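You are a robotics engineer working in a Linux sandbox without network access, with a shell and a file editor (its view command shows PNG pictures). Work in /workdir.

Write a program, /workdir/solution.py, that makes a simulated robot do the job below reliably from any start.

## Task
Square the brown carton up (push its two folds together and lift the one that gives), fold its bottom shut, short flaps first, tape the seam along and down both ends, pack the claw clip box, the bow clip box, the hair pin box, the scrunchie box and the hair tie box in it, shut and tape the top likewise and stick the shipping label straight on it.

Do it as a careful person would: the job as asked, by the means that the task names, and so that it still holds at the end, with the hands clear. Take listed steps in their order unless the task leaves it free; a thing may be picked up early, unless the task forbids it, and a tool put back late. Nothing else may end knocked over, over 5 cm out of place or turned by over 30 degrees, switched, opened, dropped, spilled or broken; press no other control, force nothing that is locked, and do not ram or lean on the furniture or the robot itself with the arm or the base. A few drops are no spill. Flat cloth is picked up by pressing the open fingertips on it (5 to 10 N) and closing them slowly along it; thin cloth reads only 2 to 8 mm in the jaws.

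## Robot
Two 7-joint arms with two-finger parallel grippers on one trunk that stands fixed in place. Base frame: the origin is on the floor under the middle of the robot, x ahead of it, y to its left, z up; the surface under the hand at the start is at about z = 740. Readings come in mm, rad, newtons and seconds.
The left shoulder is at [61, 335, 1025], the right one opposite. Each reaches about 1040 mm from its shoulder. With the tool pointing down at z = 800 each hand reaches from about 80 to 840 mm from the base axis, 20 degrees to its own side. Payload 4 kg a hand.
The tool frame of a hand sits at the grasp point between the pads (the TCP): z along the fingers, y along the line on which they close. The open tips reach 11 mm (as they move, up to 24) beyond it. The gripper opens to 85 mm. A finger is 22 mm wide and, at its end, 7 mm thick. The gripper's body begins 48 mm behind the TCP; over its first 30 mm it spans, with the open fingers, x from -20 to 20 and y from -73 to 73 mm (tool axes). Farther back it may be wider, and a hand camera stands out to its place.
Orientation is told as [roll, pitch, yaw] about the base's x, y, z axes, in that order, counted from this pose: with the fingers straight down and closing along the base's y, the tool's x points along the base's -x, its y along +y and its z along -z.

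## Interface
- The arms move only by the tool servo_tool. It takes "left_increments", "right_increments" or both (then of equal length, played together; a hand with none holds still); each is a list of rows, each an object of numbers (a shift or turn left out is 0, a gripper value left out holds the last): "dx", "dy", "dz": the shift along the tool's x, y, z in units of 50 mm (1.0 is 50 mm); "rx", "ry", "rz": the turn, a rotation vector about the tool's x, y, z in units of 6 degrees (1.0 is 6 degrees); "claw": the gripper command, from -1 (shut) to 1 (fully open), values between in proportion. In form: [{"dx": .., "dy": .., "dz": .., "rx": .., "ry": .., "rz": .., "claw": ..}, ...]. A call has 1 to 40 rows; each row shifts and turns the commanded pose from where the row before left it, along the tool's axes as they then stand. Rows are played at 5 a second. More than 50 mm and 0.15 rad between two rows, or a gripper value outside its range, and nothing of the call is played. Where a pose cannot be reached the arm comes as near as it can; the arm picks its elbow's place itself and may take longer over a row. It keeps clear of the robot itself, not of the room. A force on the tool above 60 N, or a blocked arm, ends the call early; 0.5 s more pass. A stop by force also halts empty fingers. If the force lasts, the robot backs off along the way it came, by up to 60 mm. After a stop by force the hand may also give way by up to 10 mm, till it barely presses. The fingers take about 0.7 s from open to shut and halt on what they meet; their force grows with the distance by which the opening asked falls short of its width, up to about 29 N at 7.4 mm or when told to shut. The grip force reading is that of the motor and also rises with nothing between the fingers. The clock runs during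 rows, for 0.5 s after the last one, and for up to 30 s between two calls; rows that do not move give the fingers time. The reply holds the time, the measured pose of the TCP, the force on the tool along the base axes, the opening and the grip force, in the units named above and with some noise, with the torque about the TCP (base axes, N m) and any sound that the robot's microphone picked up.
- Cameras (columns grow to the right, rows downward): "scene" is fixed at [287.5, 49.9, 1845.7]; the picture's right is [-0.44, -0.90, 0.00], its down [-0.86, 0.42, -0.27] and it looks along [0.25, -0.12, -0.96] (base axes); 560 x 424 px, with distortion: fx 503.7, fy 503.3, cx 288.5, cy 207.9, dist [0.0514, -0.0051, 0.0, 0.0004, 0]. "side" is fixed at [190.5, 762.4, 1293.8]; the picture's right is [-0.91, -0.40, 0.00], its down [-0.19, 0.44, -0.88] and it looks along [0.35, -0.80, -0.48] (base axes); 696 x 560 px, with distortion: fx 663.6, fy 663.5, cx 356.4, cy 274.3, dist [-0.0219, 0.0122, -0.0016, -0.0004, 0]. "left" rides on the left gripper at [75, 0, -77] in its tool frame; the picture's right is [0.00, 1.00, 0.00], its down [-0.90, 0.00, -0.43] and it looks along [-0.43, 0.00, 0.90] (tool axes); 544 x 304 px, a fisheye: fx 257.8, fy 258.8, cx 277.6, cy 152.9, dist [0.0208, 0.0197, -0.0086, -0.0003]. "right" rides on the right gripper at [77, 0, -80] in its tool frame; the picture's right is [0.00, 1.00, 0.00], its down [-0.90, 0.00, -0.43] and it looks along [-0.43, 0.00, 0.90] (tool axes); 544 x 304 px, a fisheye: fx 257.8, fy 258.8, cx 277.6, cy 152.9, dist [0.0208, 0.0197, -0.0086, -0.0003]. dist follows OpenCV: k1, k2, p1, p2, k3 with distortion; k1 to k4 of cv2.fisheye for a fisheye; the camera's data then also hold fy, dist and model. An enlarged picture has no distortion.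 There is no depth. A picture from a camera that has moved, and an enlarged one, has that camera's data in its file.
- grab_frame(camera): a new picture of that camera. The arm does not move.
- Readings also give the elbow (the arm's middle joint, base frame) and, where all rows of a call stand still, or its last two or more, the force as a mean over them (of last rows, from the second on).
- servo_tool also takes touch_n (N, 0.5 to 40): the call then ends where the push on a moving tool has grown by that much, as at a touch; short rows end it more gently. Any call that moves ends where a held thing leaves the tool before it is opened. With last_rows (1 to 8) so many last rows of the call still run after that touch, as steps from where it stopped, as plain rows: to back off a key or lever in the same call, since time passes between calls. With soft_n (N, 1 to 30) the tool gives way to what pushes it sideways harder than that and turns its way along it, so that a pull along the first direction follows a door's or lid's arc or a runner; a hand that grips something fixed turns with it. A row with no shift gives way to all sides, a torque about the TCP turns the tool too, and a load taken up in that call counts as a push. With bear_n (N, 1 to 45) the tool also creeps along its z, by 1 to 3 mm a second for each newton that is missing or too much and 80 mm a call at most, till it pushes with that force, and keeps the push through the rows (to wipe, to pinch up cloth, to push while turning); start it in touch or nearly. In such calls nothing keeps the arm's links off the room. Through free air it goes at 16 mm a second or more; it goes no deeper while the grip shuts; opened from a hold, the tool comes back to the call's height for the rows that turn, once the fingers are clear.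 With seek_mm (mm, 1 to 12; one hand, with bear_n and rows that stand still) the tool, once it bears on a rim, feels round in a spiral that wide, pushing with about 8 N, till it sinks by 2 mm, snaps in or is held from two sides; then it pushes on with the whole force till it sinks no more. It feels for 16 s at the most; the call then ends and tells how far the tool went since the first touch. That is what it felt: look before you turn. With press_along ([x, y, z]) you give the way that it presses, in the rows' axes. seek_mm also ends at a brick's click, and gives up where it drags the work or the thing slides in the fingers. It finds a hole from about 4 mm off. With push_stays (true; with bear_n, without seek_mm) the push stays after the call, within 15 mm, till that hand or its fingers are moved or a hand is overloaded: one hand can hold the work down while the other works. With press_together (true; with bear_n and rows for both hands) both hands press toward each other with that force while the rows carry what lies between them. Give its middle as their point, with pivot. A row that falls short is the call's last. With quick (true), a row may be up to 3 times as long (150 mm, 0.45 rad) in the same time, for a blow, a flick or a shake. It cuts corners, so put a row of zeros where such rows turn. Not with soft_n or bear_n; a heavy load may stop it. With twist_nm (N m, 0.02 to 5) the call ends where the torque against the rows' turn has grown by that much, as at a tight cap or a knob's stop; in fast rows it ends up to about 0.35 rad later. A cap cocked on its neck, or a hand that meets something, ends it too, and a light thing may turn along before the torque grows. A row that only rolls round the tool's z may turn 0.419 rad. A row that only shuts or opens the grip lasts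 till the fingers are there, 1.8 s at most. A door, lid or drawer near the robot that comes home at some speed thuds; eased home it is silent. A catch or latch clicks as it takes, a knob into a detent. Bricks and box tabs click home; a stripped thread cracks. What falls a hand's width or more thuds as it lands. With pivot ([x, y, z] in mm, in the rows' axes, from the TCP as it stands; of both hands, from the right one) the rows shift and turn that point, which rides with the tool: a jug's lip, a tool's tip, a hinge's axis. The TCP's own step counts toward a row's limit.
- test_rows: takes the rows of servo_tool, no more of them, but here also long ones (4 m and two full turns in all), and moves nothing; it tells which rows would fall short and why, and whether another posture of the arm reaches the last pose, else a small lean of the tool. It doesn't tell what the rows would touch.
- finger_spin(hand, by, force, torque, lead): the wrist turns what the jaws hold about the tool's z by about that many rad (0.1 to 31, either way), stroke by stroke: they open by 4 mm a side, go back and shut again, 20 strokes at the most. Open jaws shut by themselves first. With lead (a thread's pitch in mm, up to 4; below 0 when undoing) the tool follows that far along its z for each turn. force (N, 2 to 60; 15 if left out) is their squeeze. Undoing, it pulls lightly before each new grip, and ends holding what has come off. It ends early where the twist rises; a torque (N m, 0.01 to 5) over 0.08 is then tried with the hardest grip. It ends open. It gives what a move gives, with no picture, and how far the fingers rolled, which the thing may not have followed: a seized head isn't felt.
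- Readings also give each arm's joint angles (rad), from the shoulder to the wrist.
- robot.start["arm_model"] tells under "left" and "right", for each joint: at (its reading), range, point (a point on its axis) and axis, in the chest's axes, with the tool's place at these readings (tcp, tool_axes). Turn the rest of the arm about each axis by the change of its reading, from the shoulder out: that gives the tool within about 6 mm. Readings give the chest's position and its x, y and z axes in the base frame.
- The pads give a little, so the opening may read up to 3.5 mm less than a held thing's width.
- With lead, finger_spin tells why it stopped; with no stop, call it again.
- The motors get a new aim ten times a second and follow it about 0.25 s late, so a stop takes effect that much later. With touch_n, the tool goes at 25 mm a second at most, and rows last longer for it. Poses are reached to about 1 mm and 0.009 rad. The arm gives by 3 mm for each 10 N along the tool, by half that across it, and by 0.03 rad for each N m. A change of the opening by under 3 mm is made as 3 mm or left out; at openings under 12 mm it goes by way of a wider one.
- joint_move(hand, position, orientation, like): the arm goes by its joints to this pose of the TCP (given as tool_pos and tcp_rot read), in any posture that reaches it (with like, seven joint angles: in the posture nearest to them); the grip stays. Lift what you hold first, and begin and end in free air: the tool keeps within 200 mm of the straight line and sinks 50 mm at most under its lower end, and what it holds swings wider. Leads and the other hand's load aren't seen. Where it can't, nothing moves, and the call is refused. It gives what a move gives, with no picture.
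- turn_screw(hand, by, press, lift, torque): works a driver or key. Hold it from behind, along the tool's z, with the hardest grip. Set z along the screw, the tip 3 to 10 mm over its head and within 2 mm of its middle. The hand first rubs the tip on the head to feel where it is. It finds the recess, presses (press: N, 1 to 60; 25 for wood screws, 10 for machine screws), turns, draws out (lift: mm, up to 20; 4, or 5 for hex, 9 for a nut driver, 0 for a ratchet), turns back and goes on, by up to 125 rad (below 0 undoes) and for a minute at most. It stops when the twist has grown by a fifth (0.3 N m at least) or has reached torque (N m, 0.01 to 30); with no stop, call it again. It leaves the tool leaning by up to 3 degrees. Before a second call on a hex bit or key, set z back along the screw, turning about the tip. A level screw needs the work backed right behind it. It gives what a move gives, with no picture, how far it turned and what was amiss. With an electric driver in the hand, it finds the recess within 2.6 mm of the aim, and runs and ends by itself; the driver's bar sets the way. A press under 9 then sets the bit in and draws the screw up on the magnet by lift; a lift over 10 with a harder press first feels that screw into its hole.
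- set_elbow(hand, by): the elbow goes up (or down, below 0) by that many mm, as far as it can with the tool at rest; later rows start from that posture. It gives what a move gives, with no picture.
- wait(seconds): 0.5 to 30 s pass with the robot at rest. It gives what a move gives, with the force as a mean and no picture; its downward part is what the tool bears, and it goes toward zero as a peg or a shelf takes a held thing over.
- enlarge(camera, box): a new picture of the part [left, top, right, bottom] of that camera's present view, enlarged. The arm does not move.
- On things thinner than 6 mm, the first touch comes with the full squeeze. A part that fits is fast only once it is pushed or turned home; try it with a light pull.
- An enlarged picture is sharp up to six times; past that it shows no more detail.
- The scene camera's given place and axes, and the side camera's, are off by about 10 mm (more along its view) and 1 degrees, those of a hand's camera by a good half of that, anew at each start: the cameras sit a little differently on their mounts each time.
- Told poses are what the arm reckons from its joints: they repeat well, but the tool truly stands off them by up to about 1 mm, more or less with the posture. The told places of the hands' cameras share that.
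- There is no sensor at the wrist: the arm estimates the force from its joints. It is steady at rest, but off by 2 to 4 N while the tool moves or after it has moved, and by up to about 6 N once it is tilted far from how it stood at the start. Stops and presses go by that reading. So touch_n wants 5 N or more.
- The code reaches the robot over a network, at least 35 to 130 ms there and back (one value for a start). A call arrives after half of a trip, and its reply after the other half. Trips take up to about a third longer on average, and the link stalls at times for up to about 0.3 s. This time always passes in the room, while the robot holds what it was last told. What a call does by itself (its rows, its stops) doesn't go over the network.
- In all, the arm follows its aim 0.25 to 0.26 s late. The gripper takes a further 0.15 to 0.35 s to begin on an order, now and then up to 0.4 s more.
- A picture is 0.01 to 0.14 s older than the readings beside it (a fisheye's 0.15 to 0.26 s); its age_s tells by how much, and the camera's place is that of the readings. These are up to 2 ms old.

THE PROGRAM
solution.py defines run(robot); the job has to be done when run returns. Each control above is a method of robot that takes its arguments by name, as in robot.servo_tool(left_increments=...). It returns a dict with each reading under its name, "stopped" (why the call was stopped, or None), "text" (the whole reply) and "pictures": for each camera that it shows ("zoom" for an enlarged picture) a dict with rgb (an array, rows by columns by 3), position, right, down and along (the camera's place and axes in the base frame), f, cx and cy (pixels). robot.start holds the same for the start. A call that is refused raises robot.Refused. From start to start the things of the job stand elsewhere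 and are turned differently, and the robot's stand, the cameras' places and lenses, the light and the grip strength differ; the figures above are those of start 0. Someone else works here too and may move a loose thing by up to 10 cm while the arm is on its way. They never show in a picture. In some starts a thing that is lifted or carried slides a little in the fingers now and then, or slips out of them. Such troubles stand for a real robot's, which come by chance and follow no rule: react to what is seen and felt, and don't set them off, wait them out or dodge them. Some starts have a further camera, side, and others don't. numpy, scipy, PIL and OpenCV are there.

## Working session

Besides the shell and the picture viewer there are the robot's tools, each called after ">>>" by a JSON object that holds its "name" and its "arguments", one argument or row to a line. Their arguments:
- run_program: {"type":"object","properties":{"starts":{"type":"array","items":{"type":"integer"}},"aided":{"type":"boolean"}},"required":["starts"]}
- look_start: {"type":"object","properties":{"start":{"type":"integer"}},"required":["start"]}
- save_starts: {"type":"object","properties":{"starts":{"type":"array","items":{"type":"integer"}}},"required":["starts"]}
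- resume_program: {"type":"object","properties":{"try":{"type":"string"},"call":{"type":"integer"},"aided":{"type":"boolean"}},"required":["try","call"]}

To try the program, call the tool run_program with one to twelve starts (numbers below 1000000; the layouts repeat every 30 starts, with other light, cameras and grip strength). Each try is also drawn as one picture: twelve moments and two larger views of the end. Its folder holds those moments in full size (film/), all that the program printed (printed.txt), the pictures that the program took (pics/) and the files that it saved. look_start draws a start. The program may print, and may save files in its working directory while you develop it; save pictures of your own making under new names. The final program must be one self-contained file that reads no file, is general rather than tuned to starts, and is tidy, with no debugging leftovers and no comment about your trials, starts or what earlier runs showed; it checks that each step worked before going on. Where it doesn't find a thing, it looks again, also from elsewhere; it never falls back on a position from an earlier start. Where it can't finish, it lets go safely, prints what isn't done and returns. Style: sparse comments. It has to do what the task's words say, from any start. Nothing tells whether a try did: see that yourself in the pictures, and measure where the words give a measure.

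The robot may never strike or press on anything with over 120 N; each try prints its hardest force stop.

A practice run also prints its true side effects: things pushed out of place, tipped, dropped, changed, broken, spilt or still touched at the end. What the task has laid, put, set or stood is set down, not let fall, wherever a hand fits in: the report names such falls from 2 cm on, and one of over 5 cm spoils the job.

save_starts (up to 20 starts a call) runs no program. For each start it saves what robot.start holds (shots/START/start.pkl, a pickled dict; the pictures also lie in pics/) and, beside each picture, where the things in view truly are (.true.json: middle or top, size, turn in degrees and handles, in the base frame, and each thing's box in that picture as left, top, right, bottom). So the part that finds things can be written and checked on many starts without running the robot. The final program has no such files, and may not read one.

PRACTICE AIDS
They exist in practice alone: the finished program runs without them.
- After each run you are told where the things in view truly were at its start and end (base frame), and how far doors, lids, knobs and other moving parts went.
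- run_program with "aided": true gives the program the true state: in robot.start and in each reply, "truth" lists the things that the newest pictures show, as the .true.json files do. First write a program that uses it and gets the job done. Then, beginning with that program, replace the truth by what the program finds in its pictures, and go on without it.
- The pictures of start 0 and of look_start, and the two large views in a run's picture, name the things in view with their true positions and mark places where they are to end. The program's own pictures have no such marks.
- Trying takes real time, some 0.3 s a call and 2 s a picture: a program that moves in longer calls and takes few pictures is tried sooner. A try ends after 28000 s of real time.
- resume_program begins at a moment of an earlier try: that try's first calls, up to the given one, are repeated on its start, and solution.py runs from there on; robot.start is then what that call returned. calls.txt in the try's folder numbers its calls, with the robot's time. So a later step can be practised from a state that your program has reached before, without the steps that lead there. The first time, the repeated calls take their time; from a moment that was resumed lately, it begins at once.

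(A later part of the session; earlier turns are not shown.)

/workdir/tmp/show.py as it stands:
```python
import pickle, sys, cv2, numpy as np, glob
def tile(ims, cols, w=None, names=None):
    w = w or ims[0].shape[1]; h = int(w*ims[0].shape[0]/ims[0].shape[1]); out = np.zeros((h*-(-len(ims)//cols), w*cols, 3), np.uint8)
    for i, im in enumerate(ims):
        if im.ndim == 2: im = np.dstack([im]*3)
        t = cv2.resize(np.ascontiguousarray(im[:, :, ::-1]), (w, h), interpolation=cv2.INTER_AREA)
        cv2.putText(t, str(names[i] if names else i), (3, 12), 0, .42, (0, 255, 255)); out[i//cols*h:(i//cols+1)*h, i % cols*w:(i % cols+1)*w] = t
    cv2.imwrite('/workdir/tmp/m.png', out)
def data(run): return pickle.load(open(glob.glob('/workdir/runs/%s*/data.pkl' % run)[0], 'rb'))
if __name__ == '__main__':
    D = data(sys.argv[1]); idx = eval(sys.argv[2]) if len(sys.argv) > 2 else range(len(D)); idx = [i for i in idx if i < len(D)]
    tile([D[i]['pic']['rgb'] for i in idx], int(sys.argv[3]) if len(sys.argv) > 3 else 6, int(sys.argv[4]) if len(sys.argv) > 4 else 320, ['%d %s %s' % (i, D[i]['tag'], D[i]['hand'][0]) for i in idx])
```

```bash
cd /workdir && ls runs/101_start452/pics/*.png | sed 's/.*\///' | tr '\n' ' '; cat tmp/tl.py; sed -n 195,275p runs/101_start452/calls.txt | tr '\n' ';'; python3 tmp/tl.py 4 400 'runs/101_start452/pics/1[2-9]*.png' 'runs/101_start452/pics/2[0-7]*.png'
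```

```text
000_left.png 000_right.png 000_scene.png 000_side.png 013_left.png 017_left.png 020_left.png 026_left.png 036_left.png 041_left.png 046_right.png 050_right.png 053_right.png 058_right.png 067_right.png 070_right.png 081_left.png 092_left.png 094_right.png 104_left.png 109_left.png 111_right.png 119_left.png 129_left.png 131_right.png 146_left.png 157_right.png 172_left.png 176_left.png 185_right.png 199_left.png 204_left.png 208_left.png 210_right.png 228_left.png 232_left.png 234_right.png 242_left.png 248_left.png 250_right.png 264_left.png 272_right.png 286_left.png 296_right.png 306_left.png 317_right.png 328_left.png 338_right.png 349_left.png 359_right.png 370_left.png 378_right.png 389_left.png 399_right.png 410_left.png 418_right.png 434_left.png 437_left.png 445_left.png 448_right.png 466_left.png 479_left.png 481_right.png 506_left.png 511_left.png 521_left.png 523_right.png 537_left.png 543_left.png 545_right.png 555_left.png 563_left.png 569_left.png 571_right.png 581_left.png 589_left.png 595_left.png 597_right.png 606_left.png 614_left.png 620_left.png 622_right.png 635_left.png 641_left.png 643_right.png 653_left.png 661_left.png 667_left.png 669_right.png 679_left.png 691_left.png 697_left.png 699_right.png 709_left.png 721_left.png 727_left.png 729_right.png 738_left.png 747_left.png 753_left.png 755_right.png 764_left.png 776_left.png 782_left.png 784_right.png 794_left.png import sys, glob, cv2; sys.path.insert(0, '/workdir/tmp')
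from show import tile
fs = [f for p in sys.argv[3:] for f in sorted(glob.glob(p))]
tile([cv2.imread(f)[:, :, ::-1] for f in fs], int(sys.argv[1]), int(sys.argv[2]), [f.split('/')[-1][:-4] for f in fs])
195 408.8 s servo_tool;196 410.0 s wait;197 410.1 s grab_frame;198 411.2 s wait;199 411.3 s grab_frame;200 413.9 s servo_tool;201 418.8 s servo_tool;202 421.4 s servo_tool;203 423.7 s servo_tool;204 425.7 s servo_tool;205 426.8 s wait;206 426.9 s grab_frame;207 429.7 s servo_tool;208 433.4 s servo_tool;209 434.3 s servo_tool;210 437.5 s servo_tool;211 438.6 s wait;212 438.7 s grab_frame;213 439.8 s wait;214 439.9 s grab_frame;215 441.9 s servo_tool;216 443.4 s servo_tool;217 447.7 s servo_tool;218 452.3 s servo_tool;219 456.3 s servo_tool;220 460.9 s servo_tool;221 462.7 s servo_tool;222 464.1 s servo_tool;223 466.2 s servo_tool;224 471.7 s servo_tool;225 472.8 s wait;226 472.9 s grab_frame;227 474.4 s servo_tool;228 475.4 s servo_tool;229 478.5 s servo_tool;230 480.3 s servo_tool;231 481.7 s servo_tool;232 483.8 s servo_tool;233 484.9 s wait;234 485.0 s grab_frame;235 486.9 s servo_tool;236 493.1 s servo_tool;237 513.9 s wait;238 517.3 s servo_tool;239 518.5 s servo_tool;240 519.9 s servo_tool;241 522.1 s servo_tool;242 523.3 s servo_tool;243 524.9 s servo_tool;244 526.1 s servo_tool;245 528.0 s servo_tool;246 529.1 s wait;247 529.2 s grab_frame;248 530.8 s servo_tool;249 532.0 s servo_tool;250 535.0 s servo_tool;251 536.9 s servo_tool;252 538.3 s servo_tool;253 539.2 s servo_tool;254 542.2 s servo_tool;255 543.3 s wait;256 543.4 s grab_frame;257 545.3 s wait;258 548.5 s servo_tool;259 550.1 s servo_tool;260 552.3 s servo_tool;261 554.8 s servo_tool;262 559.7 s servo_tool;263 560.8 s servo_tool;264 566.1 s servo_tool;265 567.2 s wait;266 567.3 s grab_frame;267 568.9 s servo_tool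;268 569.8 s servo_tool;269 572.4 s joint_move;270 574.5 s joint_move;271 576.5 s servo_tool;272 578.3 s servo_tool;273 579.7 s servo_tool;274 582.0 s servo_tool;275 583.1 s wait;
```

View /workdir/tmp/m.png

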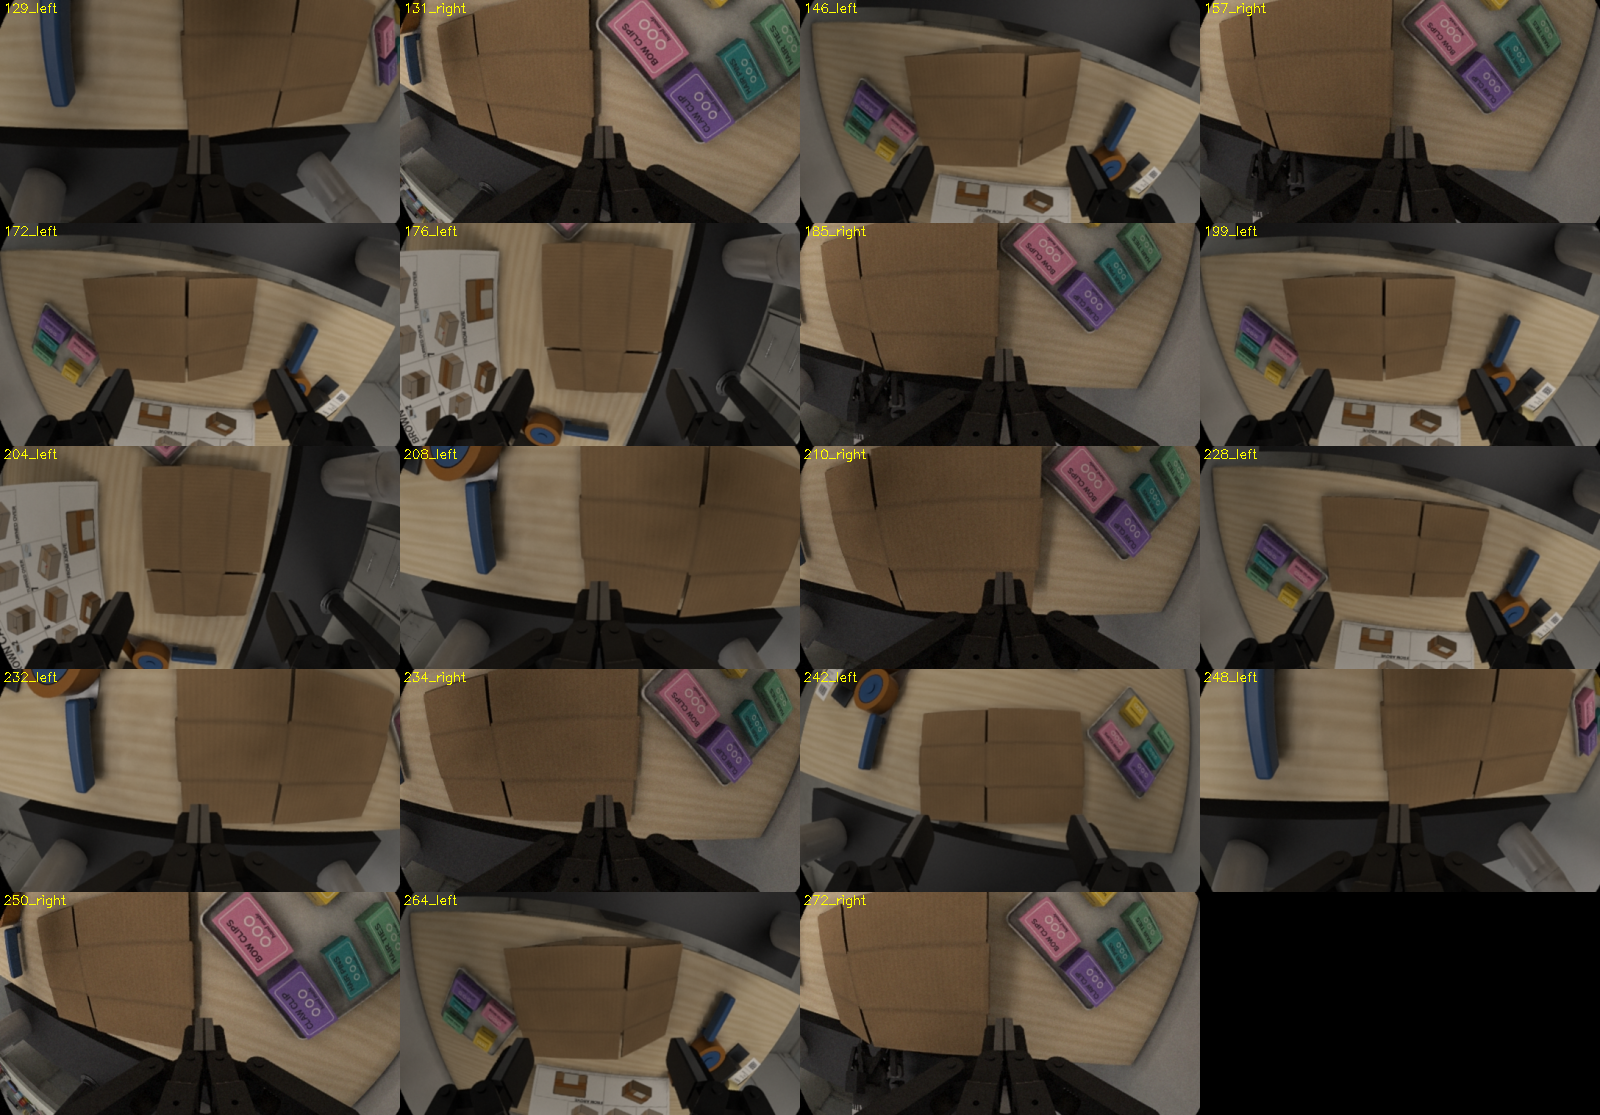

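```bash
cd /workdir && sed -n 125,196p runs/101_start452/calls.txt | tr '\n' ';'; sed -n 275,330p runs/101_start452/calls.txt | tr '\n' ';'; python3 tmp/tl.py 4 400 'runs/101_start452/pics/2[89]*.png' 'runs/101_start452/pics/3[0-3]*.png' 'runs/101_start452/pics/4[0-4]*.png' 'runs/101_start452/pics/5[3-7]*.png'; cat src/dev.py | head -120
```

```text
125 238.7 s servo_tool;126 240.1 s servo_tool;127 242.1 s servo_tool;128 243.2 s wait;129 243.3 s grab_frame;130 245.2 s servo_tool;131 251.2 s servo_tool;132 271.8 s wait;133 275.2 s servo_tool;134 276.4 s servo_tool;135 277.9 s servo_tool;136 280.1 s servo_tool;137 281.2 s servo_tool;138 282.8 s servo_tool;139 284.1 s servo_tool;140 286.0 s servo_tool;141 287.1 s wait;142 287.2 s grab_frame;143 288.6 s servo_tool;144 291.9 s servo_tool;145 293.0 s wait;146 293.1 s grab_frame;147 295.6 s servo_tool;148 296.7 s servo_tool;149 301.5 s servo_tool;150 303.4 s servo_tool;151 305.1 s servo_tool;152 307.1 s servo_tool;153 308.2 s wait;154 308.3 s grab_frame;155 310.4 s servo_tool;156 316.4 s servo_tool;157 337.0 s wait;158 340.4 s servo_tool;159 341.6 s servo_tool;160 343.0 s servo_tool;161 345.1 s servo_tool;162 346.3 s servo_tool;163 347.7 s servo_tool;164 349.3 s servo_tool;165 351.2 s servo_tool;166 352.3 s wait;167 352.4 s grab_frame;168 353.9 s servo_tool;169 357.1 s servo_tool;170 358.2 s wait;171 358.3 s grab_frame;172 363.4 s servo_tool;173 365.8 s servo_tool;174 366.9 s wait;175 367.0 s grab_frame;176 368.1 s wait;177 368.2 s grab_frame;178 370.2 s servo_tool;179 372.8 s servo_tool;180 374.4 s wait;181 376.6 s servo_tool;182 378.2 s servo_tool;183 380.2 s servo_tool;184 382.4 s servo_tool;185 384.1 s servo_tool;186 386.1 s servo_tool;187 388.1 s servo_tool;188 390.8 s servo_tool;189 391.9 s servo_tool;190 393.0 s servo_tool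;191 398.4 s servo_tool;192 399.6 s wait;193 399.6 s grab_frame;194 406.5 s servo_tool;195 408.8 s servo_tool;196 410.0 s wait;275 583.1 s wait;276 583.2 s grab_frame;277 585.1 s wait;278 588.2 s servo_tool;279 589.8 s servo_tool;280 591.9 s servo_tool;281 594.2 s servo_tool;282 599.1 s servo_tool;283 600.2 s servo_tool;284 605.4 s servo_tool;285 606.5 s wait;286 606.5 s grab_frame;287 608.2 s servo_tool;288 609.1 s servo_tool;289 611.5 s joint_move;290 613.6 s joint_move;291 615.5 s servo_tool;292 617.3 s servo_tool;293 618.7 s servo_tool;294 621.3 s servo_tool;295 622.3 s wait;296 622.4 s grab_frame;297 624.5 s wait;298 627.5 s servo_tool;299 629.1 s servo_tool;300 631.5 s servo_tool;301 633.7 s servo_tool;302 638.7 s servo_tool;303 639.8 s servo_tool;304 644.9 s servo_tool;305 646.0 s wait;306 646.1 s grab_frame;307 647.6 s servo_tool;308 648.5 s servo_tool;309 650.9 s joint_move;310 653.1 s joint_move;311 654.6 s servo_tool;312 656.4 s servo_tool;313 657.8 s servo_tool;314 660.0 s servo_tool;315 661.1 s wait;316 661.2 s grab_frame;317 663.1 s wait;318 666.1 s servo_tool;319 667.7 s servo_tool;320 669.9 s servo_tool;321 672.2 s servo_tool;322 677.1 s servo_tool;323 678.2 s servo_tool;324 683.4 s servo_tool;325 684.5 s wait;326 684.5 s grab_frame;327 686.1 s servo_tool;328 687.0 s servo_tool;329 689.7 s servo_tool;330 691.5 s servo_tool;
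import pickle, time
np.set_printoptions(precision=1, suppress=True, linewidth=200)
TRUTH = {}; SEEN = []; TROUBLES = []; LASTPIC = [0]
import builtins
def print(*a, **k):
    with open('log.txt', 'a') as f: builtins.print(*a, **k, file=f)
    if re.match(r'\w+: ', str(a[0])): TROUBLES.append(a[0])
    if str(a[0]).startswith(('Not done', 'RESULT', 'The ')): builtins.print(*a, **k)
_call = Bot.call
def _dev_call(self, name, **a):
    aim, Q = self.aim['right'], self.joints('right')[None]
    try: r = _call(self, name, **a)
    except Failed as e: print('    REFUSED', name, a.get('hand'), str(e)[:230], np.round(a.get('position', 0)), np.round(a.get('like', 0), 2), 'from', np.round(self.pose(a.get('hand', 'left'))[0]), self.joints(a.get('hand', 'left'))); raise
    if name == 'joint_move' and np.abs(self.joints(a['hand'])-a['like']).max() > .25: print('    OTHER POSTURE', a['hand'], self.joints(a['hand']), np.round(a['like'], 2))
    for l in r['text'].split('\n'):
        if 'leant' in l or 'thud' in l: print('    NOTE', l[:150], 't=%.0f' % r.get('t', 0))
    if name == 'joint_move': print('    jm', a['hand'][0], np.round(a['position']), np.round(a['like'], 1))
    if name == 'servo_tool' and 'right_increments' in a and not r['stopped']:
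        p, R = aim; P = Q; moved = 0
        for row in a['right_increments']:
            p, R = p+R @ V(row['dx'], row['dy'], row['dz'])*50, R @ Rotation.from_rotvec(V(row['rx'], row['ry'], row['rz'])*6*DEG).as_matrix()
            N = self.arm['right'].solve(P, (p, R), 2)[0]; moved += norm(N-P)[0]; P = N
        open('elbow.txt', 'a').write('%.0f %.2f %.0f %.0f %.0f\n' % (r['t'], moved, self.arm['right'].balls(P)[0][0, 1, 1], r['right_elbow'][1], self.room.wall))
    if name == 'grab_frame': LASTPIC[0] = r['pictures'][a['camera']]
    for t in r.get('truth', []): TRUTH[t['name']] = t
    SEEN[:] = [t['name'] for t in r.get('truth', [])]
    if name == "set_elbow": print("    set_elbow")
    if r.get('stopped') and ('left the tool' not in r['stopped'] or 'thud' in r['text']): print('    STOP', r['stopped'][:80], 't=%.0f' % r['t'], r['left_wrist_force'], r['right_wrist_force'])
    return r
Bot.call = _dev_call
_stage = Bot.stage
def _dev_stage(self, h, poses, *a, **k):
    m = _stage(self, h, poses, *a, **k)
    if m < 10: print("    stage", h, "margin %.0f" % m)
    return m
Bot.stage = _dev_stage
_go = Bot.go
def _dev_go(self, h, *a, **k):
    r = _go(self, h, *a, **k)
    if sys._getframe(1).f_code.co_name == 'run_tape' and k.get('step', 9) < 5 and h == 'left':
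        F = frame(Z, -self.axis); print('      go', I(self.lag(h) @ F), I(self.force(h) @ F), I(self.force('right') @ F), self.heard.count('rip'), 'snap' in self.heard)
    return r
Bot.go = _dev_go
def save(name, p):
    cv2.imwrite(name+'.png', p['rgb'][:, :, ::-1]); pickle.dump(p, open(name+'.pkl', 'wb'))
def snap(b, cam, name):
    p = b.call('grab_frame', camera=cam)['pictures'][cam]; save(name, p); return p
def zoom_at(b, cam, P, rad, name):
    c = b.call('grab_frame', camera=cam)['pictures'][cam]; uv = project(c, P); r = rad/norm(P-c['position'])*c['f']; H, W = c['rgb'].shape[:2]
    box = [max(0, uv[0]-r), max(0, uv[1]-r*H/W), min(W, uv[0]+r), min(H, uv[1]+r*H/W)]
    try: save(name, b.call('enlarge', camera=cam, box=[int(v) for v in box])['pictures']['zoom'])
    except b.robot.Refused: save(name, c)
def state(b, tag='', look=True):
    if look: b.call('grab_frame', camera='scene')
    s = tag+' t=%.0f' % b.last['t']
    for h in HANDS: s += ' %s%s' % (h[0], str(np.round(b.force(h)).astype(int).tolist()).replace(' ', ''))
    s += ' '+' '.join(''.join(w[0] for w in n.split()[2:])+'=%.0f' % t['now'] for n, t in sorted(TRUTH.items()) if 'now' in t and n in SEEN and abs(t['now']) > .9)
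    if 'brown carton' in SEEN:
        c = TRUTH['brown carton']; s += ' | c%s y%.0f t%.0f' % (str([int(v) for v in c['centre']]).replace(' ', ''), c['yaw'], c['tilt'])
    print(s)
```

View /workdir/tmp/m.png

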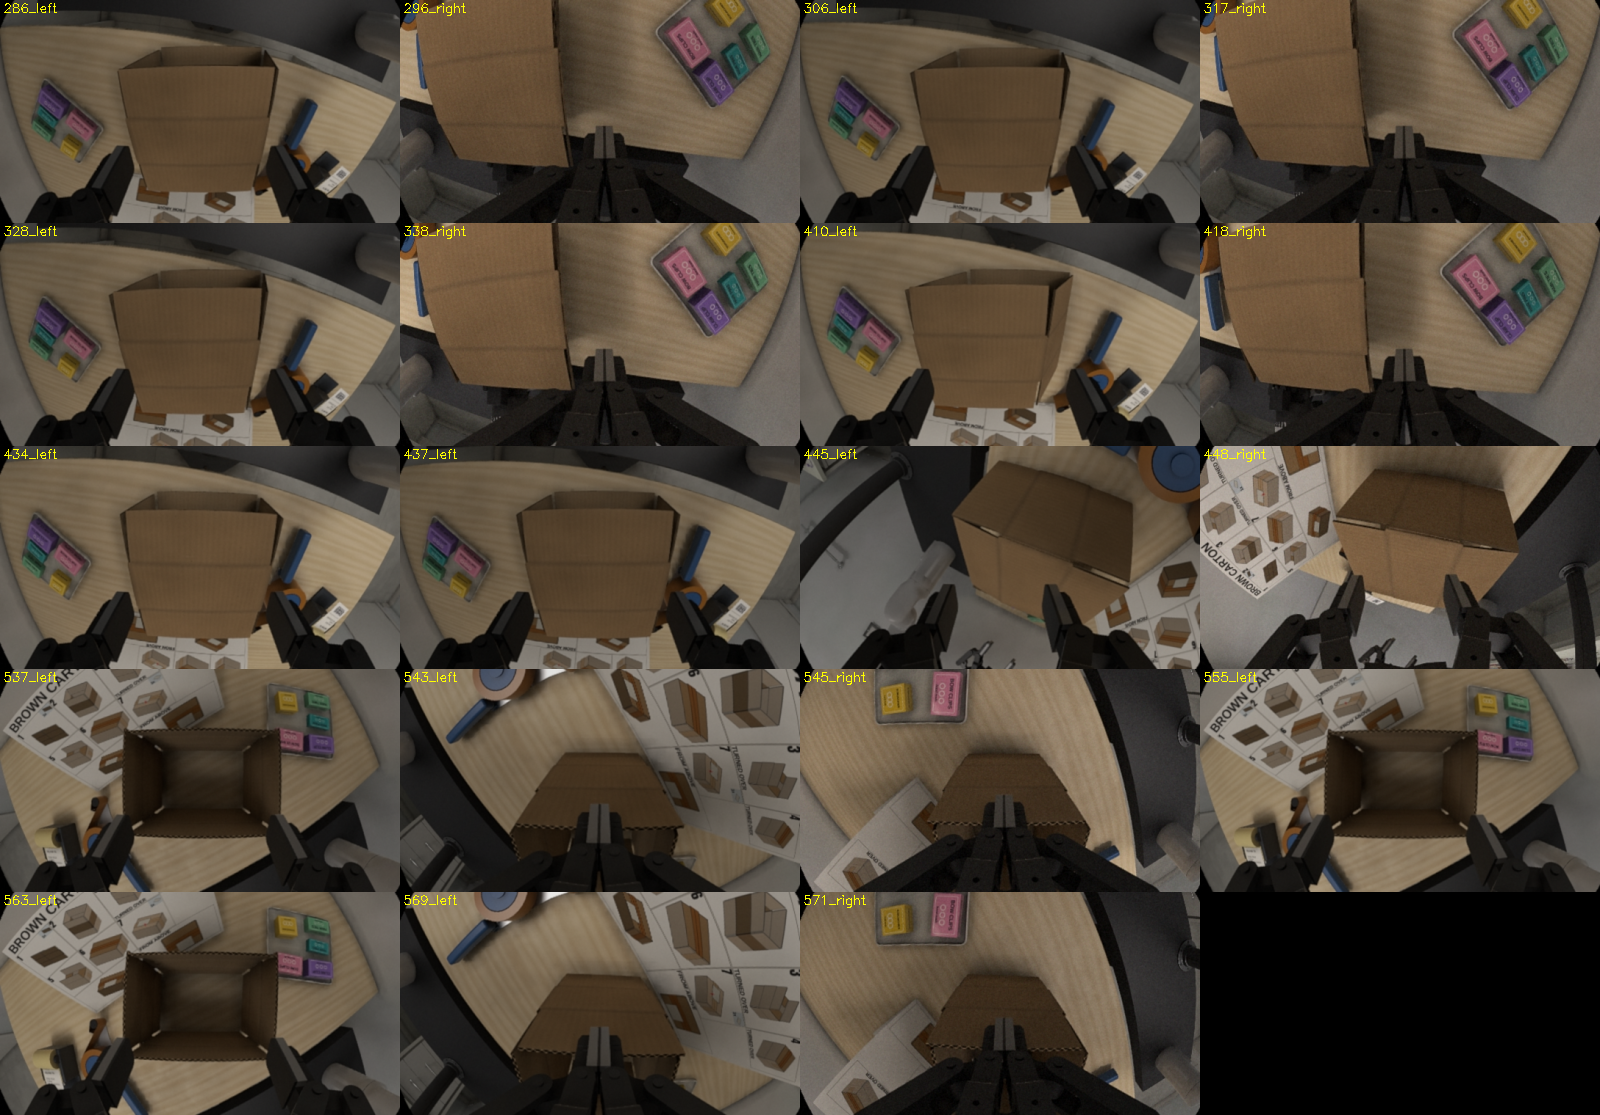

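```bash
cd /workdir && sed -n 1,175p src/geo.py; cat src/dev2.py; cat build.py
```

```text
# The things' sizes, and the hands' ways for each piece of work

LONG, SHORT, HIGH, FLAP, FLAT = 213.5, 153.5, 95., 73., 357.
TOP_UPSIDE_DOWN, TOP_UPRIGHT = TABLE+FLAP+HIGH+1, TABLE+HIGH
GUN_AXIS, LABEL_HEIGHT, TRAY_FLOOR = TABLE+29, TABLE+75, TABLE+4
BOXES = {'claw clip box': V(85, 46, 34), 'bow clip box': V(80, 50, 26), 'hair pin box': V(70, 36, 20),
         'scrunchie box': V(54, 54, 34), 'hair tie box': V(75, 40, 28)}
# Two stacks in the middle, clear of the short flaps' swing: how far aside, at what height, and whether held by its length.
PACKING = {'claw clip box': (-27, TABLE+4), 'bow clip box': (-28, TABLE+38), 'hair pin box': (38, TABLE+7.5, True),
           'scrunchie box': (42, TABLE+27.5), 'hair tie box': (-4, TABLE+64)}


def lean(n, r, deg):
    """Fingers toward n, the hand standing back along r by deg, its camera on the outer side."""
    c, s = np.cos(deg*DEG), np.sin(deg*DEG)
    return frame(n*c-r*s, -n*s-r*c)


def touching(point, normal, R, gap=0.):
    """The pose in which the fingertips just meet a face."""
    return at_tip(point+normal*(10*abs(R[:, 0] @ normal)+(gap/2+6)*abs(R[:, 1] @ normal)), R, gap)


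def on_flap(hinge, inward, angle, R, out=55):
    c, s = np.cos(angle*DEG), np.sin(angle*DEG)
    normal = Z*s-inward*c
    return touching(hinge+out*(Z*c+inward*s)+2*normal, normal, R)


def viewpoint(target, along, distance, up):
    """The tool pose whose camera looks at the target, with up at the picture's top."""
    R = frame(along, up) @ turn(Y, 25.5)
    return target-unit(along)*distance-R @ V(76, 0, -78), R


def lifted(poses, height):
    return [shift(pose, height*Z) for pose in poses]


FLAT_RIM = V(*[(a, b, 5) for a in np.linspace(-FLAT/2, FLAT/2, 13) for b in np.linspace(-118, 118, 9)
               if abs(a) == FLAT/2 or abs(b) == 118])
STANCES = [(side, outward) for outward in (0, 10, 20) for side in (1, -1)]


def beside_fold(u, side, outward):
    return turn(u, -outward) @ frame(-Z, side*across(u))


def sliding(places, yaws, reach, side):
    """One hand's poses that press on the flat carton and take it through these places and yaws."""
    path = [at_tip(place+reach*heading(yaw), beside_fold(heading(yaw), side, 0)) for place, yaw in zip(places, yaws)]
    return [shift(path[0], 150*Z), shift(path[0], 20*Z), *lifted(path, 3), shift(path[-1], 150*Z)]


def at_folds(fold, u, stance, angle, press, height=0.):
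    """Both hands on the flat carton's folds while the right one rises by angle.

    They start leaning outward, so that the edges of their tips push between the two layers.
    """
    v, upright = across(u), beside_fold(u, *stance)
    fold = fold+Z*stance[1]*.17
    diagonal = (210+147*np.cos(angle*DEG))*u+147*np.sin(angle*DEG)*Z
    back = np.interp(angle, (60, 90), (15, 38))
    over = turn(v, np.interp(angle, (24, 50, 90), (15, -12, -21)))
    left, right = turn(v, -back) @ upright, over @ upright
    depth = np.interp(angle, (24, 50), (1.5-height, 12))
    return [at_tip(fold+(press-7)*u+(7*np.sin(back*DEG)+np.interp(angle, (24, 50), (height, 1.2)))*Z, left),
            at_tip(fold+diagonal+5*Z+7*over @ u-press*unit(diagonal)+depth*right[:, 2], right)]


def at_right_wall(fold, u, angle, stance):
    c, s = np.cos(angle*DEG), np.sin(angle*DEG)
    return at_tip(fold+(216+max(147*c, 127*c))*u+(127*s+3)*Z, beside_fold(u, *stance))


def turning(start, end, h, tilt, slope, side):
    """One hand's poses that come to an end wall, carry the carton from start to end, and leave it.

    Start and end hold a place, the long axis and a roll: 0 lying, 90 bottom up, 180 lying again, 270 upright.
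    """
    (a, u, roll), (b, w, next_roll) = start, end

    def pose(k, half, raised=0.):
        rolled = (next_roll-roll)*k
        axis = turn(Z, wrap(bearing(w)-bearing(u))*k) @ u
        bottom = turn(axis, -roll-rolled) @ -across(axis)
        height = (HIGH/2+FLAP*(bottom[2] > 0))*abs(bottom[2])+(SHORT/2+1.75)*norm(bottom[:2])
        middle = at_height(a+(b-a)*k, TABLE+height+raised)-20*(next_roll == 270)*bottom
        n = axis if h == 'left' else -axis
        return touching(middle-n*half, -n, lean(n, turn(axis, tilt-rolled) @ Z, slope) @ turn(Z, side), 56)

    def over(k):
        return shift(pose(k, 150), Z*(1000-pose(k, 150)[0][2]))

    hold, lift = LONG/2-3.25, 1.5+7*(next_roll != roll)
    return ([over(0), pose(0, 135), pose(0, 118)],
            [pose(0, hold)]+[pose(k, hold, lift) for k in np.linspace(0, 1, 19)]+[pose(1, hold, -1)],
            [pose(1, 113), pose(1, 135), over(1)])


def at_short_flaps(place, t, top, angle):
    slope = np.interp(angle, (20, 90), (92, 72))
    return [on_flap(at_height(place, top-6)-n*LONG/2, n, angle, lean(n, Z, slope)) for n in (-t, t)]


def at_long_flaps(place, t, top, angle, slope, aside=0.):
    g, slope, out = across(t), np.interp(angle, (0, 80), (72, slope)), np.interp(angle, (30, 80), (55, 46))
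    return [on_flap(at_height(place, top-2)-n*(SHORT/2+aside), n, angle, lean(n, Z, slope), out) for n in (-g, g)]


def in_long_flaps(place, t, top, angle):
    g = across(t)
    return [on_flap(at_height(place, top-2)+n*SHORT/2, n, angle, lean(-n, Z, 75), 58) for n in (g, -g)]


def on_seam(place, t, top, along, aside):
    return at_tip(at_height(place+along*t, top), turn(t, aside) @ frame(-Z, t), 50)


def beside_seam(place, t, top):
    g = across(t)
    return at_tip(at_height(place+10*t-58*g, top+4), turn(g, -15) @ frame(lean(g, Z, 55)[:, 2], t))


def gun_grip(slant, reach=181., depth=3.):
    """The tool's pose in the gun's axes, which stand at the roller: x from the handle, z along the roller."""
    return V(-reach, 30, depth), frame(X*np.sin(slant*DEG)-Z*np.cos(slant*DEG), X)


SAGGED = gun_grip(38, 194)


def gun_balls(grip):
    """Balls that cover the gun, in the tool's axes."""
    balls = V((0, 0, 0, 28), (-108, 58, 0, 56), (-275, 30, 0, 25))
    return np.c_[(balls[:, :3]-grip[0]) @ grip[1], balls[:, 3]]


def holding(origin, axes, grip):
    return origin+axes @ grip[0], axes @ grip[1]


def held(pose, grip):
    axes = pose[1] @ grip[1].T
    return pose[0]-axes @ grip[0], axes


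def off_its_edge(gun, home, side, about):
    """Takes a gun that stands on its edge by the roll, and sets it down leaning toward its proper side."""
    up = np.sign(gun[1][2, 1])
    grip = V(-110, 56+34*up, 0), frame(-up*Y, side*X)
    middle, axes = home[0]+home[1] @ V(-150, 30, 0), turn(Z, about) @ home[1] @ turn(X, 50*up)
    pick = holding(*gun, grip)
    rest = holding(at_height(middle-axes @ V(-150, 30, 0), TABLE+68-37*up), axes, grip)
    return ([shift(pick, -110*pick[1][:, 2]), pick], [pick],
            [shift(pick, 130*Z), shift(rest, 130*Z), rest, shift(rest, -90*rest[1][:, 2])])


def off_its_back(gun, home, side, about):
    """Raises the end of the handle till the gun hangs from it, and lays the gun back on its other side."""

    def pose(where, rise, x, slant=0., lift=0.):
        along, nose = level(where[1][:, 0]), at_height(where[0]+30*where[1][:, 1], GUN_AXIS+lift)
        nose[0] -= min(rise, 40)*np.interp(nose[0], (600, 740), (0, 2))
        return nose-262*turn(across(along), rise) @ along, turn(across(along), -slant) @ frame(-Z, x*along)

    first, last = pose(gun, 60, side, 0, 110), pose(home, 65, -side, 10, 90)
    halfway = (first[0]+last[0])/2, turn(Z, about) @ line(first, last, 2)[0][1]
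    down = [pose(home, rise, -side, rise*.65) for rise in range(65, -1, -13)]
    return ([pose(gun, 0, side, 0, 110), pose(gun, 0, side)], [pose(gun, rise, side) for rise in range(20, 81, 20)],
            [first, halfway, last, shift(down[0], 90*Z), *down, shift(down[-1], 120*Z)])



import sys, traceback
from copy import deepcopy
Arm.bend = 0
DATA = []; STATES = {}; RESUME = None; LAST = 99; FIRST = 0; SHOT = [0]
_view = Job.view
SKIP = ('robot', 'last', 'arm', 'room', 'random', 'views', 'steps', 'attempt')
def _dev_view(self, h):
    v = _view(self, h); names = [f.name for f in traceback.extract_stack()]
    tag = [n for n in names if n.startswith(('see_', 'survey', 'confirm', 'seam_is'))] or [names[-2]]
    DATA.append(dict(tag=tag[-1], hand=h, pic=LASTPIC[0], pose=self.pose(h), gap=self.gap(h), t=self.last['t'], truth=deepcopy(TRUTH), seen=list(SEEN),
                     me={k: deepcopy(v) for k, v in self.__dict__.items() if k not in SKIP}))
    return v
Job.view = _dev_view
_best = best_fit
def best_fit(*a):
    r = _best(*a); AGREE.append(r[1]); return r
AGREE = []
def I(v): return str([int(round(x)) for x in np.ravel(v)]).replace(' ', '')
def _errors(self, name, a, r):
    T = TRUTH; n = 'brown carton '
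    if name == 'see_carton':
        s = 'roll %d %s yaw %.0f shear %.0f flaps %s' % (self.roll, I(self.place[:2]), bearing(self.axis), self.shear, I(self.flaps))
        if n+'back wall' in SEEN and n[:-1] in SEEN:
            side = 'bottom' if self.roll < 180 else 'top'; c = T[n[:-1]]
            s += ' err %s %.1f true %.0f %s' % (I((self.place-(V(*c['centre'])+T[n+'back wall']['centre'])/2)[:2]), wrap(bearing(self.axis)-c['yaw'], 180), T.get(n+'left wall', {'now': 0})['now'], I([T.get(n+k+' '+side+' flap', {'now': 0})['now'] for k in ('left', 'right', 'front', 'back')]))
        return s
    if name == 'see_gun':
        h = r[0]+r[1] @ V(-235, 30, 0); g = T.get('blue tape gun')
        return '%s up %s' % (I(h), I(r[1][2]*10))+(' err %s %.1f tilt %d' % (I(h-g['handles'][0]), wrap(bearing(r[1][:, 0])-g['yaw']), g['tilt']) if g else '')
    if name == 'see_grip':
        p, R = self.pose('left'); p0, R0 = self.in_hand; s0 = np.arcsin(R0[0, 2])/DEG; s = '%.1f %s gap %.1f' % (s0, p0, self.gap('left')); g = T.get('blue tape gun')
        if g:
            A = R @ R0.T; h, m = (V(*g['handles'][0])-p) @ A, (V(*g['centre'])-p) @ A
            sag = np.arctan2(h[2]-m[2], m[0]-h[0])/DEG; m = m @ turn(Y, sag); s += ' true %.1f %.1f %.1f' % (s0+sag, m[0]+142, -m[2])
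        return s
    if name == 'see_box':
        b = T.get(a[0]); return '%s up %s' % (I(r[0]), I(r[1][2]*10))+(' err %s %.0f tilt %d' % (I(r[0]-b['centre']), wrap(bearing(r[1][:, 0])-b['yaw'], 90), b['tilt']) if b else '')
    if name == 'see_label':
        b = T.get('shipping label'); return I(r[0])+(' err %s %.1f' % (I(r[0]-b['centre']), wrap(bearing(r[1][:, 0])-b['yaw']-90)) if b else '')
    if name == 'see_pinch':
        b = TRUTH.get('shipping label'); m, A = held(self.pose('left'), r); return 'moved %s %.1f' % (I(r[0]-a[0][0]), rotvec(r[1] @ a[0][1].T)[2]/DEG)+(' err %s %.1f tilt %d' % (I((m-b['centre']) @ frame(Z, A[:, 0])), wrap(bearing(A[:, 0])-b['yaw']-90), b['tilt']) if b else '')
    if name == 'see_laid_label':
        b = TRUTH.get('shipping label'); return 'none' if not r else 'off %s' % I((r[0]-label_place(self.place, -self.axis)) @ frame(Z, -self.axis))+(' err %s' % I(r[0]-b['centre']) if b else '')
    if name == 'survey': return 'edge %.0f wall %.0f mounts %s' % (self.room.edge, self.room.wall, [m[0] for m in self.mount.values()])
    if name == 'confirm': return '%s %s %.2f' % (a[0], I(a[2][0][0]-a[1]), a[2][1])
    return str(r)
def _log(name):
    f = getattr(Job, name)
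    def g(self, *a, **k):
        n = len(DATA); del AGREE[:]
        if name == 'confirm': print('    confirm', _errors(self, name, a, 0)); return f(self, *a)
        r = f(self, *a, **k); print('    %s @%d%s' % (name, n, '+%d' % (len(DATA)-n) if len(DATA)-n > 1 else ''), _errors(self, name, a, r), I(np.array(AGREE)*100)); return r
    g.__name__ = name; setattr(Job, name, g)
for _n in 'see_carton see_gun see_grip see_box see_label see_pinch see_laid_label survey confirm seam_is_taped'.split(): _log(_n)
def shot(b, name):
    SHOT[0] += 1
    try: zoom_at(b, 'side' if 'side' in CAMS else 'scene', at_height(b.place, 830), 260, 'z%02d_%s' % (SHOT[0], name))
    except Exception as e: print('no shot', e)
def _watch(name):
    f = getattr(Job, name)
    def g(self, *a, **k):
        try: return f(self, *a, **k)
        except Failed: raise
        except Exception: print(traceback.format_exc()); raise
        finally:
            if WATCH: shot(self, name)
            state(self, name, bool(WATCH))
    g.__name__ = name; setattr(Job, name, g)
WATCH = 0
for _n in 'survey square_up push_folds set_creases turn_carton spread_long_flaps fold_short_flaps fold_long_flaps hold_seam take_gun run_tape put_gun_back pack take_label stick_label'.split(): _watch(_n)
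def run(robot):
    global CAMS
    if RESUME:
        d = pickle.loads(RESUME); b = Job.__new__(Job); b.carrying = set(); b.reserved = NO_LOAD; b.__dict__.update(d['job']); b.robot = robot; TRUTH.update(d['truth']); CAMS = d['cams']
        b.arm = {h: Arm.__new__(Arm) for h in HANDS}; b.room = Room(); b.room.__dict__.update(d['room'])
        for h in HANDS: b.arm[h].__dict__.update(d['arm'][h])
        b.wait(.5)
        for h in HANDS:
            if norm(b.lag(h)) > 3 and norm(b.force(h)) < 5: print('RESYNC', h, b.lag(h)); b.aim[h] = b.pose(h)
    else:
        b = Job(robot); CAMS = list(robot.start['pictures'])
        for t in robot.start.get('truth', []): TRUTH[t['name']] = t
    steps = b.steps(); count = [FIRST]; attempt = b.attempt
    def dev_attempt(step, *a, **k):
        if count[0] < len(steps):
            STATES[count[0]] = (b.last['t'], pickle.dumps(dict(job={k: v for k, v in b.__dict__.items() if k not in ('robot', 'arm', 'room', 'steps', 'attempt', 'views')}, truth=TRUTH, cams=CAMS, room=b.room.__dict__, arm={h: b.arm[h].__dict__ for h in HANDS})))
            print('#%d' % count[0], steps[count[0]][0], 't=%.0f' % b.last['t']); count[0] += 1
        return attempt(step, *a, **k)
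    b.attempt = dev_attempt; b.steps = lambda: steps[FIRST:LAST]
    t0 = time.time()
    try: b.work(); print('RESULT %.0f s real, %d troubles: %s' % (time.time()-t0, len(TROUBLES), '; '.join(t[:70] for t in TROUBLES[:4])))
    finally:
        pickle.dump(DATA, open('data.pkl', 'wb')); pickle.dump(STATES, open('states.pkl', 'wb'))
"""python3 build.py [truth|real|final] [KEY=VALUE ...] [resume=RUN:STEP]"""
import sys, glob, pickle, re, py_compile
mode = sys.argv[1]
files = dict(real='core cam dev geo vision shapes see job dev2', final='core geo vision shapes see job')[mode].split()
s = ''.join(open(f'/workdir/src/{f}.py').read() for f in files)
for a in sys.argv[2:]:
    k, v = a.split('=', 1)
    if k == 'resume':
        r, n, *view = v.split(':'); d = glob.glob(f'/workdir/runs/{r}*')[0]; t, blob = pickle.load(open(d+'/states.pkl', 'rb'))[int(n)]
        if view:
            w = pickle.load(open(d+'/data.pkl', 'rb'))[int(view[0])]; S = pickle.loads(blob); S['job'].update(w['me']); S['truth'] = w['truth']; t, blob = w['t'], pickle.dumps(S)
        s += f'RESUME = {blob!r}\nFIRST = {n}\n'; print(d, 't', t)
        print(''.join([l for l in open(d+'/calls.txt') if any(abs(float(x)-t) < .11 for x in re.findall(r'\d+\.\d+', l)[:1])][-3:]))
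    elif k == 'add': s += open(v).read()
    else: s += f'{k} = {v}\n'
open('/workdir/solution.py', 'w').write(s); py_compile.compile('/workdir/solution.py', doraise=True)
```

```bash
cd /workdir && cp solution.py /tmp/final_c.py && rm -rf /tmp/src_ctx17 && cp -r src /tmp/src_ctx17 && python3 build.py real LAST=5 WATCH=1
```

```text
(no output)
```

>>> {"name": "run_program", "arguments": {
  "starts": [452],
  "aided": true
}}

```text
start 452: the program ran to its end; ended at 535 s after 289 calls; force stops 0; side effects: none; picture: runs/102_start452/film.png
truly, at the start (base frame, mm): brown carton middle [441.0, -56.0, 742.0], turned -131.0 degrees; claw clip box middle [390.0, -412.0, 761.0], turned 58.0 degrees; brown carton inside top [411.0, -30.0, 818.0], turned -131.0 degrees; bow clip box middle [447.0, -331.0, 757.0], turned 53.0 degrees; hair pin box middle [445.0, -453.0, 754.0], turned 54.0 degrees; scrunchie box middle [536.0, -384.0, 761.0], turned 60.0 degrees; hair tie box middle [499.0, -487.0, 758.0], turned 57.0 degrees; shipping label middle [471.0, 407.0, 815.0], turned -112.0 degrees; carton leaflet middle [692.0, -15.0, 873.0], turned -87.0 degrees; white order tray middle [472.0, -408.0, 747.0], turned 56.0 degrees; brown carton left wall middle [461.0, -33.0, 748.0], turned to 2.0 degrees (shut 90.0, open 0.0); brown carton left bottom flap middle [400.0, 19.0, 748.0], turned to 0.0 degrees (shut 90.0, open 0.0); blue tape gun middle [417.0, 235.0, 769.0], turned 0.0 degrees; brown carton left top flap middle [522.0, -85.0, 748.0], turned to 0.0 degrees (shut 90.0, open 0.0); brown carton front bottom flap middle [378.0, -1.0, 742.0], turned to 0.0 degrees (shut 90.0, open 0.0); brown carton front top flap middle [505.0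, -110.0, 742.0], turned to 0.0 degrees (shut 90.0, open 0.0)
truly, at the end (base frame, mm): brown carton middle [412.0, -39.0, 861.0], turned -120.0 degrees; claw clip box middle [390.0, -412.0, 761.0], turned 58.0 degrees; brown carton inside top [479.0, -77.0, 901.0], turned -120.0 degrees; bow clip box middle [447.0, -331.0, 757.0], turned 53.0 degrees; hair pin box middle [445.0, -453.0, 754.0], turned 54.0 degrees; scrunchie box middle [536.0, -384.0, 761.0], turned 60.0 degrees; hair tie box middle [499.0, -487.0, 758.0], turned 57.0 degrees; shipping label middle [471.0, 407.0, 815.0], turned -112.0 degrees; brown carton front bottom flap middle [437.0, -53.0, 933.0], turned to 47.5 degrees (shut 90.0, open 0.0); brown carton back bottom flap middle [519.0, -102.0, 932.0], turned to 50.1 degrees (shut 90.0, open 0.0); brown carton left bottom flap middle [512.0, -18.0, 905.0], turned to 87.4 degrees (shut 90.0, open 0.0); brown carton right bottom flap middle [445.0, -138.0, 899.0], turned to 96.5 degrees (shut 90.0, open 0.0); brown carton left wall middle [532.0, 15.0, 861.0], turned to 89.1 degrees (shut 90.0, open 0.0); brown carton back wall middle [545.0, -117.0, 861.0], turned to 90.9 degrees (shut 90.0, open 0.0); brown carton right wall middle [425.0, -171.0, 861.0], turned to 89.1 degrees (shut 90.0, open 0.0); brown carton left top flap middle [532.0, 15.0, 782.0], turned to -0.0 degrees (shut 90.0, open 0.0)
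truly, parts that move: brown carton left wall turns from 90 (shut) to 0 (open) degrees: 2 at the start, 2 to 90.3 on the way, 89.1 at the end; brown carton left bottom flap turns from 90 (shut) to 0 (open) degrees: 0 at the start, 0 to 144.5 on the way, 87.4 at the end; brown carton left top flap turns from 90 (shut) to 0 (open) degrees: 0 at the start, 0 to 0 on the way, -0 at the end; brown carton front bottom flap turns from 90 (shut) to 0 (open) degrees: 0 at the start, 0 to 82.9 on the way, 47.5 at the end; brown carton front top flap turns from 90 (shut) to 0 (open) degrees: 0 at the start, 0 to 0.6 on the way, 0.4 at the end; brown carton back top flap turns from 90 (shut) to 0 (open) degrees: 0 at the start, 0 to 0.7 on the way, 0.6 at the end; brown carton back wall turns from 90 (shut) to 0 (open) degrees: 178 at the start, 47.8 to 178 on the way, 90.9 at the end; brown carton back bottom flap turns from 90 (shut) to 0 (open) degrees: 0 at the start, 0 to 86.9 on the way, 50.1 at the end
RESULT 677 s real, 0 troubles:
```

```bash
cd /workdir && cp /tmp/final_c.py solution.py && grep -v " jm " runs/102_start452/log.txt; python3 tmp/tl.py 4 400 'runs/102_start452/z*.png' 'runs/101_start452/film/*.png'; sed -n 100,130p runs/101_start452/calls.txt | tr '\n' ';'; sed -n 505,545p runs/101_start452/calls.txt | tr '\n' ';'
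```

```text
#0 find the things t=0
    survey @0+12 edge 198 wall -647 mounts [array([ 4.5,  0.3,  2.6, -0.5, -0. , -0.1]), array([-0.4,  9.1, -8.3, -0.3,  0.5,  0.1])] [96,96]
survey t=86 l[-2,1,0] r[-2,0,1] bw=178 lw=2 | c[441,-56,742] y-131 t0
#1 square the carton up t=86
    set_elbow
    see_carton @12 roll 0 [394,-113] yaw -130 shear 2 flaps [0,0,-2,-1] err [1,0] 0.8 true 2 [0,0,0,0] [98]
    confirm carton [0,-1,0] 0.98
    see_carton @15 roll 0 [409,-54] yaw -78 shear 2 flaps [0,0,-3,-1] err [1,-1] 0.5 true 2 [0,0,0,0] [98]
    confirm carton [0,-1,0] 0.98
push_folds t=196 l[0,0,1] r[1,1,1] bw=148 lw=32 rw=32 | c[403,-30,742] y-79 t0
    see_carton @18 roll 0 [417,-92] yaw -79 shear 32 flaps [1,1,6,1] err [2,0] 0.3 true 32 [0,0,0,0] [95]
    confirm carton [-2,-1,0] 0.95
set_creases t=256 l[-2,1,-1] r[1,-1,2] bw=92 lw=88 rw=88 | c[405,-29,742] y-79 t0
    see_carton @20 roll 0 [405,-31] yaw -80 shear 87 flaps [1,0,10,0] err [-1,1] -0.9 true 88 [0,0,0,0] [94]
square_up t=261 l[-2,1,1] r[0,-2,2] bw=92 lw=88 rw=88 | c[405,-29,742] y-79 t0
#2 turn it bottom up t=261
    see_carton @21 roll 0 [405,-32] yaw -80 shear 88 flaps [1,0,12,0] err [0,0] -0.6 true 88 [0,0,0,0] [94]
    confirm carton [1,0,0] 0.94
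turn_carton t=302 l[0,1,0] r[-1,-1,2] bw=92 lw=88 rw=88 | c[469,-79,742] y-90 t0
    see_carton @24 roll 0 [469,-82] yaw -90 shear 88 flaps [0,1,14,0] err [-1,0] 0.4 true 88 [0,0,0,0] [95]
    confirm carton [0,0,0] 0.97
turn_carton t=358 l[-2,2,-1] r[-2,-2,0] lw=89 rw=89 | c[394,-80,861] y-89 t90
    set_elbow
    see_carton @27 roll 90 [472,-81] yaw -89 shear 89 flaps [1,0,1,0] err [1,-1] -0.1 true 89 [0,0,0,0] [90]
#3 fold the short bottom flaps t=385
    set_elbow
    see_carton @28 roll 90 [472,-80] yaw -89 shear 89 flaps [1,0,1,0] err [1,0] -0.2 true 89 [0,0,0,0] [90]
    confirm carton [1,0,0] 0.94
turn_carton t=429 l[-1,1,1] r[-2,-2,2] lw=90 rw=90 | c[402,-40,861] y-120 t90
    see_carton @31 roll 90 [469,-80] yaw -120 shear 89 flaps [0,0,1,0] err [0,-1] 0.4 true 90 [0,0,0,0] [90]
    confirm carton [1,1,0] 0.94
    see_carton @34 roll 90 [474,-75] yaw -120 shear 89 flaps [90,90,-1,1] err [2,-2] 0.2 true 90 [88,97,0,0] [94]
fold_short_flaps t=486 l[-1,0,1] r[1,-1,0] bw=90 lbf=88 lw=90 rbf=97 rw=90 | c[405,-34,861] y-120 t90
#4 fold the long bottom flaps t=486
    see_carton @35 roll 90 [475,-76] yaw -120 shear 89 flaps [90,90,-2,3] err [3,-3] 0.2 true 90 [88,97,0,0] [93]
    confirm carton [-2,3,0] 0.92
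    see_carton @38 roll 90 [479,-80] yaw -120 shear 89 flaps [90,90,46,51] err [1,-2] 0.4 true 89 [87,96,48,50] [94]
fold_long_flaps t=534 l[-2,0,-2] r[0,0,2] bbf=50 bw=91 fbf=48 lbf=87 lw=89 rbf=96 | c[412,-39,861] y-120 t90
RESULT 677 s real, 0 troubles: 
100 188.2 s servo_tool;101 191.8 s joint_move;102 193.6 s joint_move;103 195.2 s servo_tool;104 196.3 s wait;105 196.4 s grab_frame;106 197.5 s wait;107 197.6 s grab_frame;108 199.5 s servo_tool;109 201.1 s servo_tool;110 205.3 s servo_tool;111 209.9 s servo_tool;112 213.9 s servo_tool;113 218.5 s servo_tool;114 220.3 s servo_tool;115 221.5 s servo_tool;116 223.6 s servo_tool;117 229.1 s servo_tool;118 230.2 s wait;119 230.3 s grab_frame;120 231.9 s servo_tool;121 232.8 s servo_tool;122 234.8 s servo_tool;123 235.9 s wait;124 236.7 s servo_tool;125 238.7 s servo_tool;126 240.1 s servo_tool;127 242.1 s servo_tool;128 243.2 s wait;129 243.3 s grab_frame;130 245.2 s servo_tool;505 1041.5 s servo_tool;506 1044.4 s servo_tool;507 1045.6 s servo_tool;508 1046.7 s servo_tool;509 1049.8 s servo_tool;510 1050.8 s wait;511 1050.9 s grab_frame;512 1052.4 s servo_tool;513 1056.1 s servo_tool;514 1056.9 s servo_tool;515 1061.2 s servo_tool;516 1062.3 s wait;517 1062.4 s grab_frame;518 1063.5 s wait;519 1063.6 s grab_frame;520 1065.6 s servo_tool;521 1068.0 s servo_tool;522 1080.6 s wait;523 1081.5 s servo_tool;524 1083.1 s servo_tool;525 1087.1 s servo_tool;526 1090.4 s servo_tool;527 1091.5 s wait;528 1091.5 s grab_frame;529 1095.5 s wait;530 1097.1 s servo_tool;531 1100.0 s servo_tool;532 1101.1 s servo_tool;533 1102.2 s servo_tool;534 1105.2 s servo_tool;535 1106.3 s wait;536 1106.4 s grab_frame;537 1108.0 s servo_tool;538 1111.7 s servo_tool;539 1112.6 s servo_tool;540 1116.8 s servo_tool;541 1118.0 s wait;542 1118.2 s grab_frame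;543 1119.3 s wait;544 1119.5 s grab_frame;545 1121.3 s servo_tool;
```

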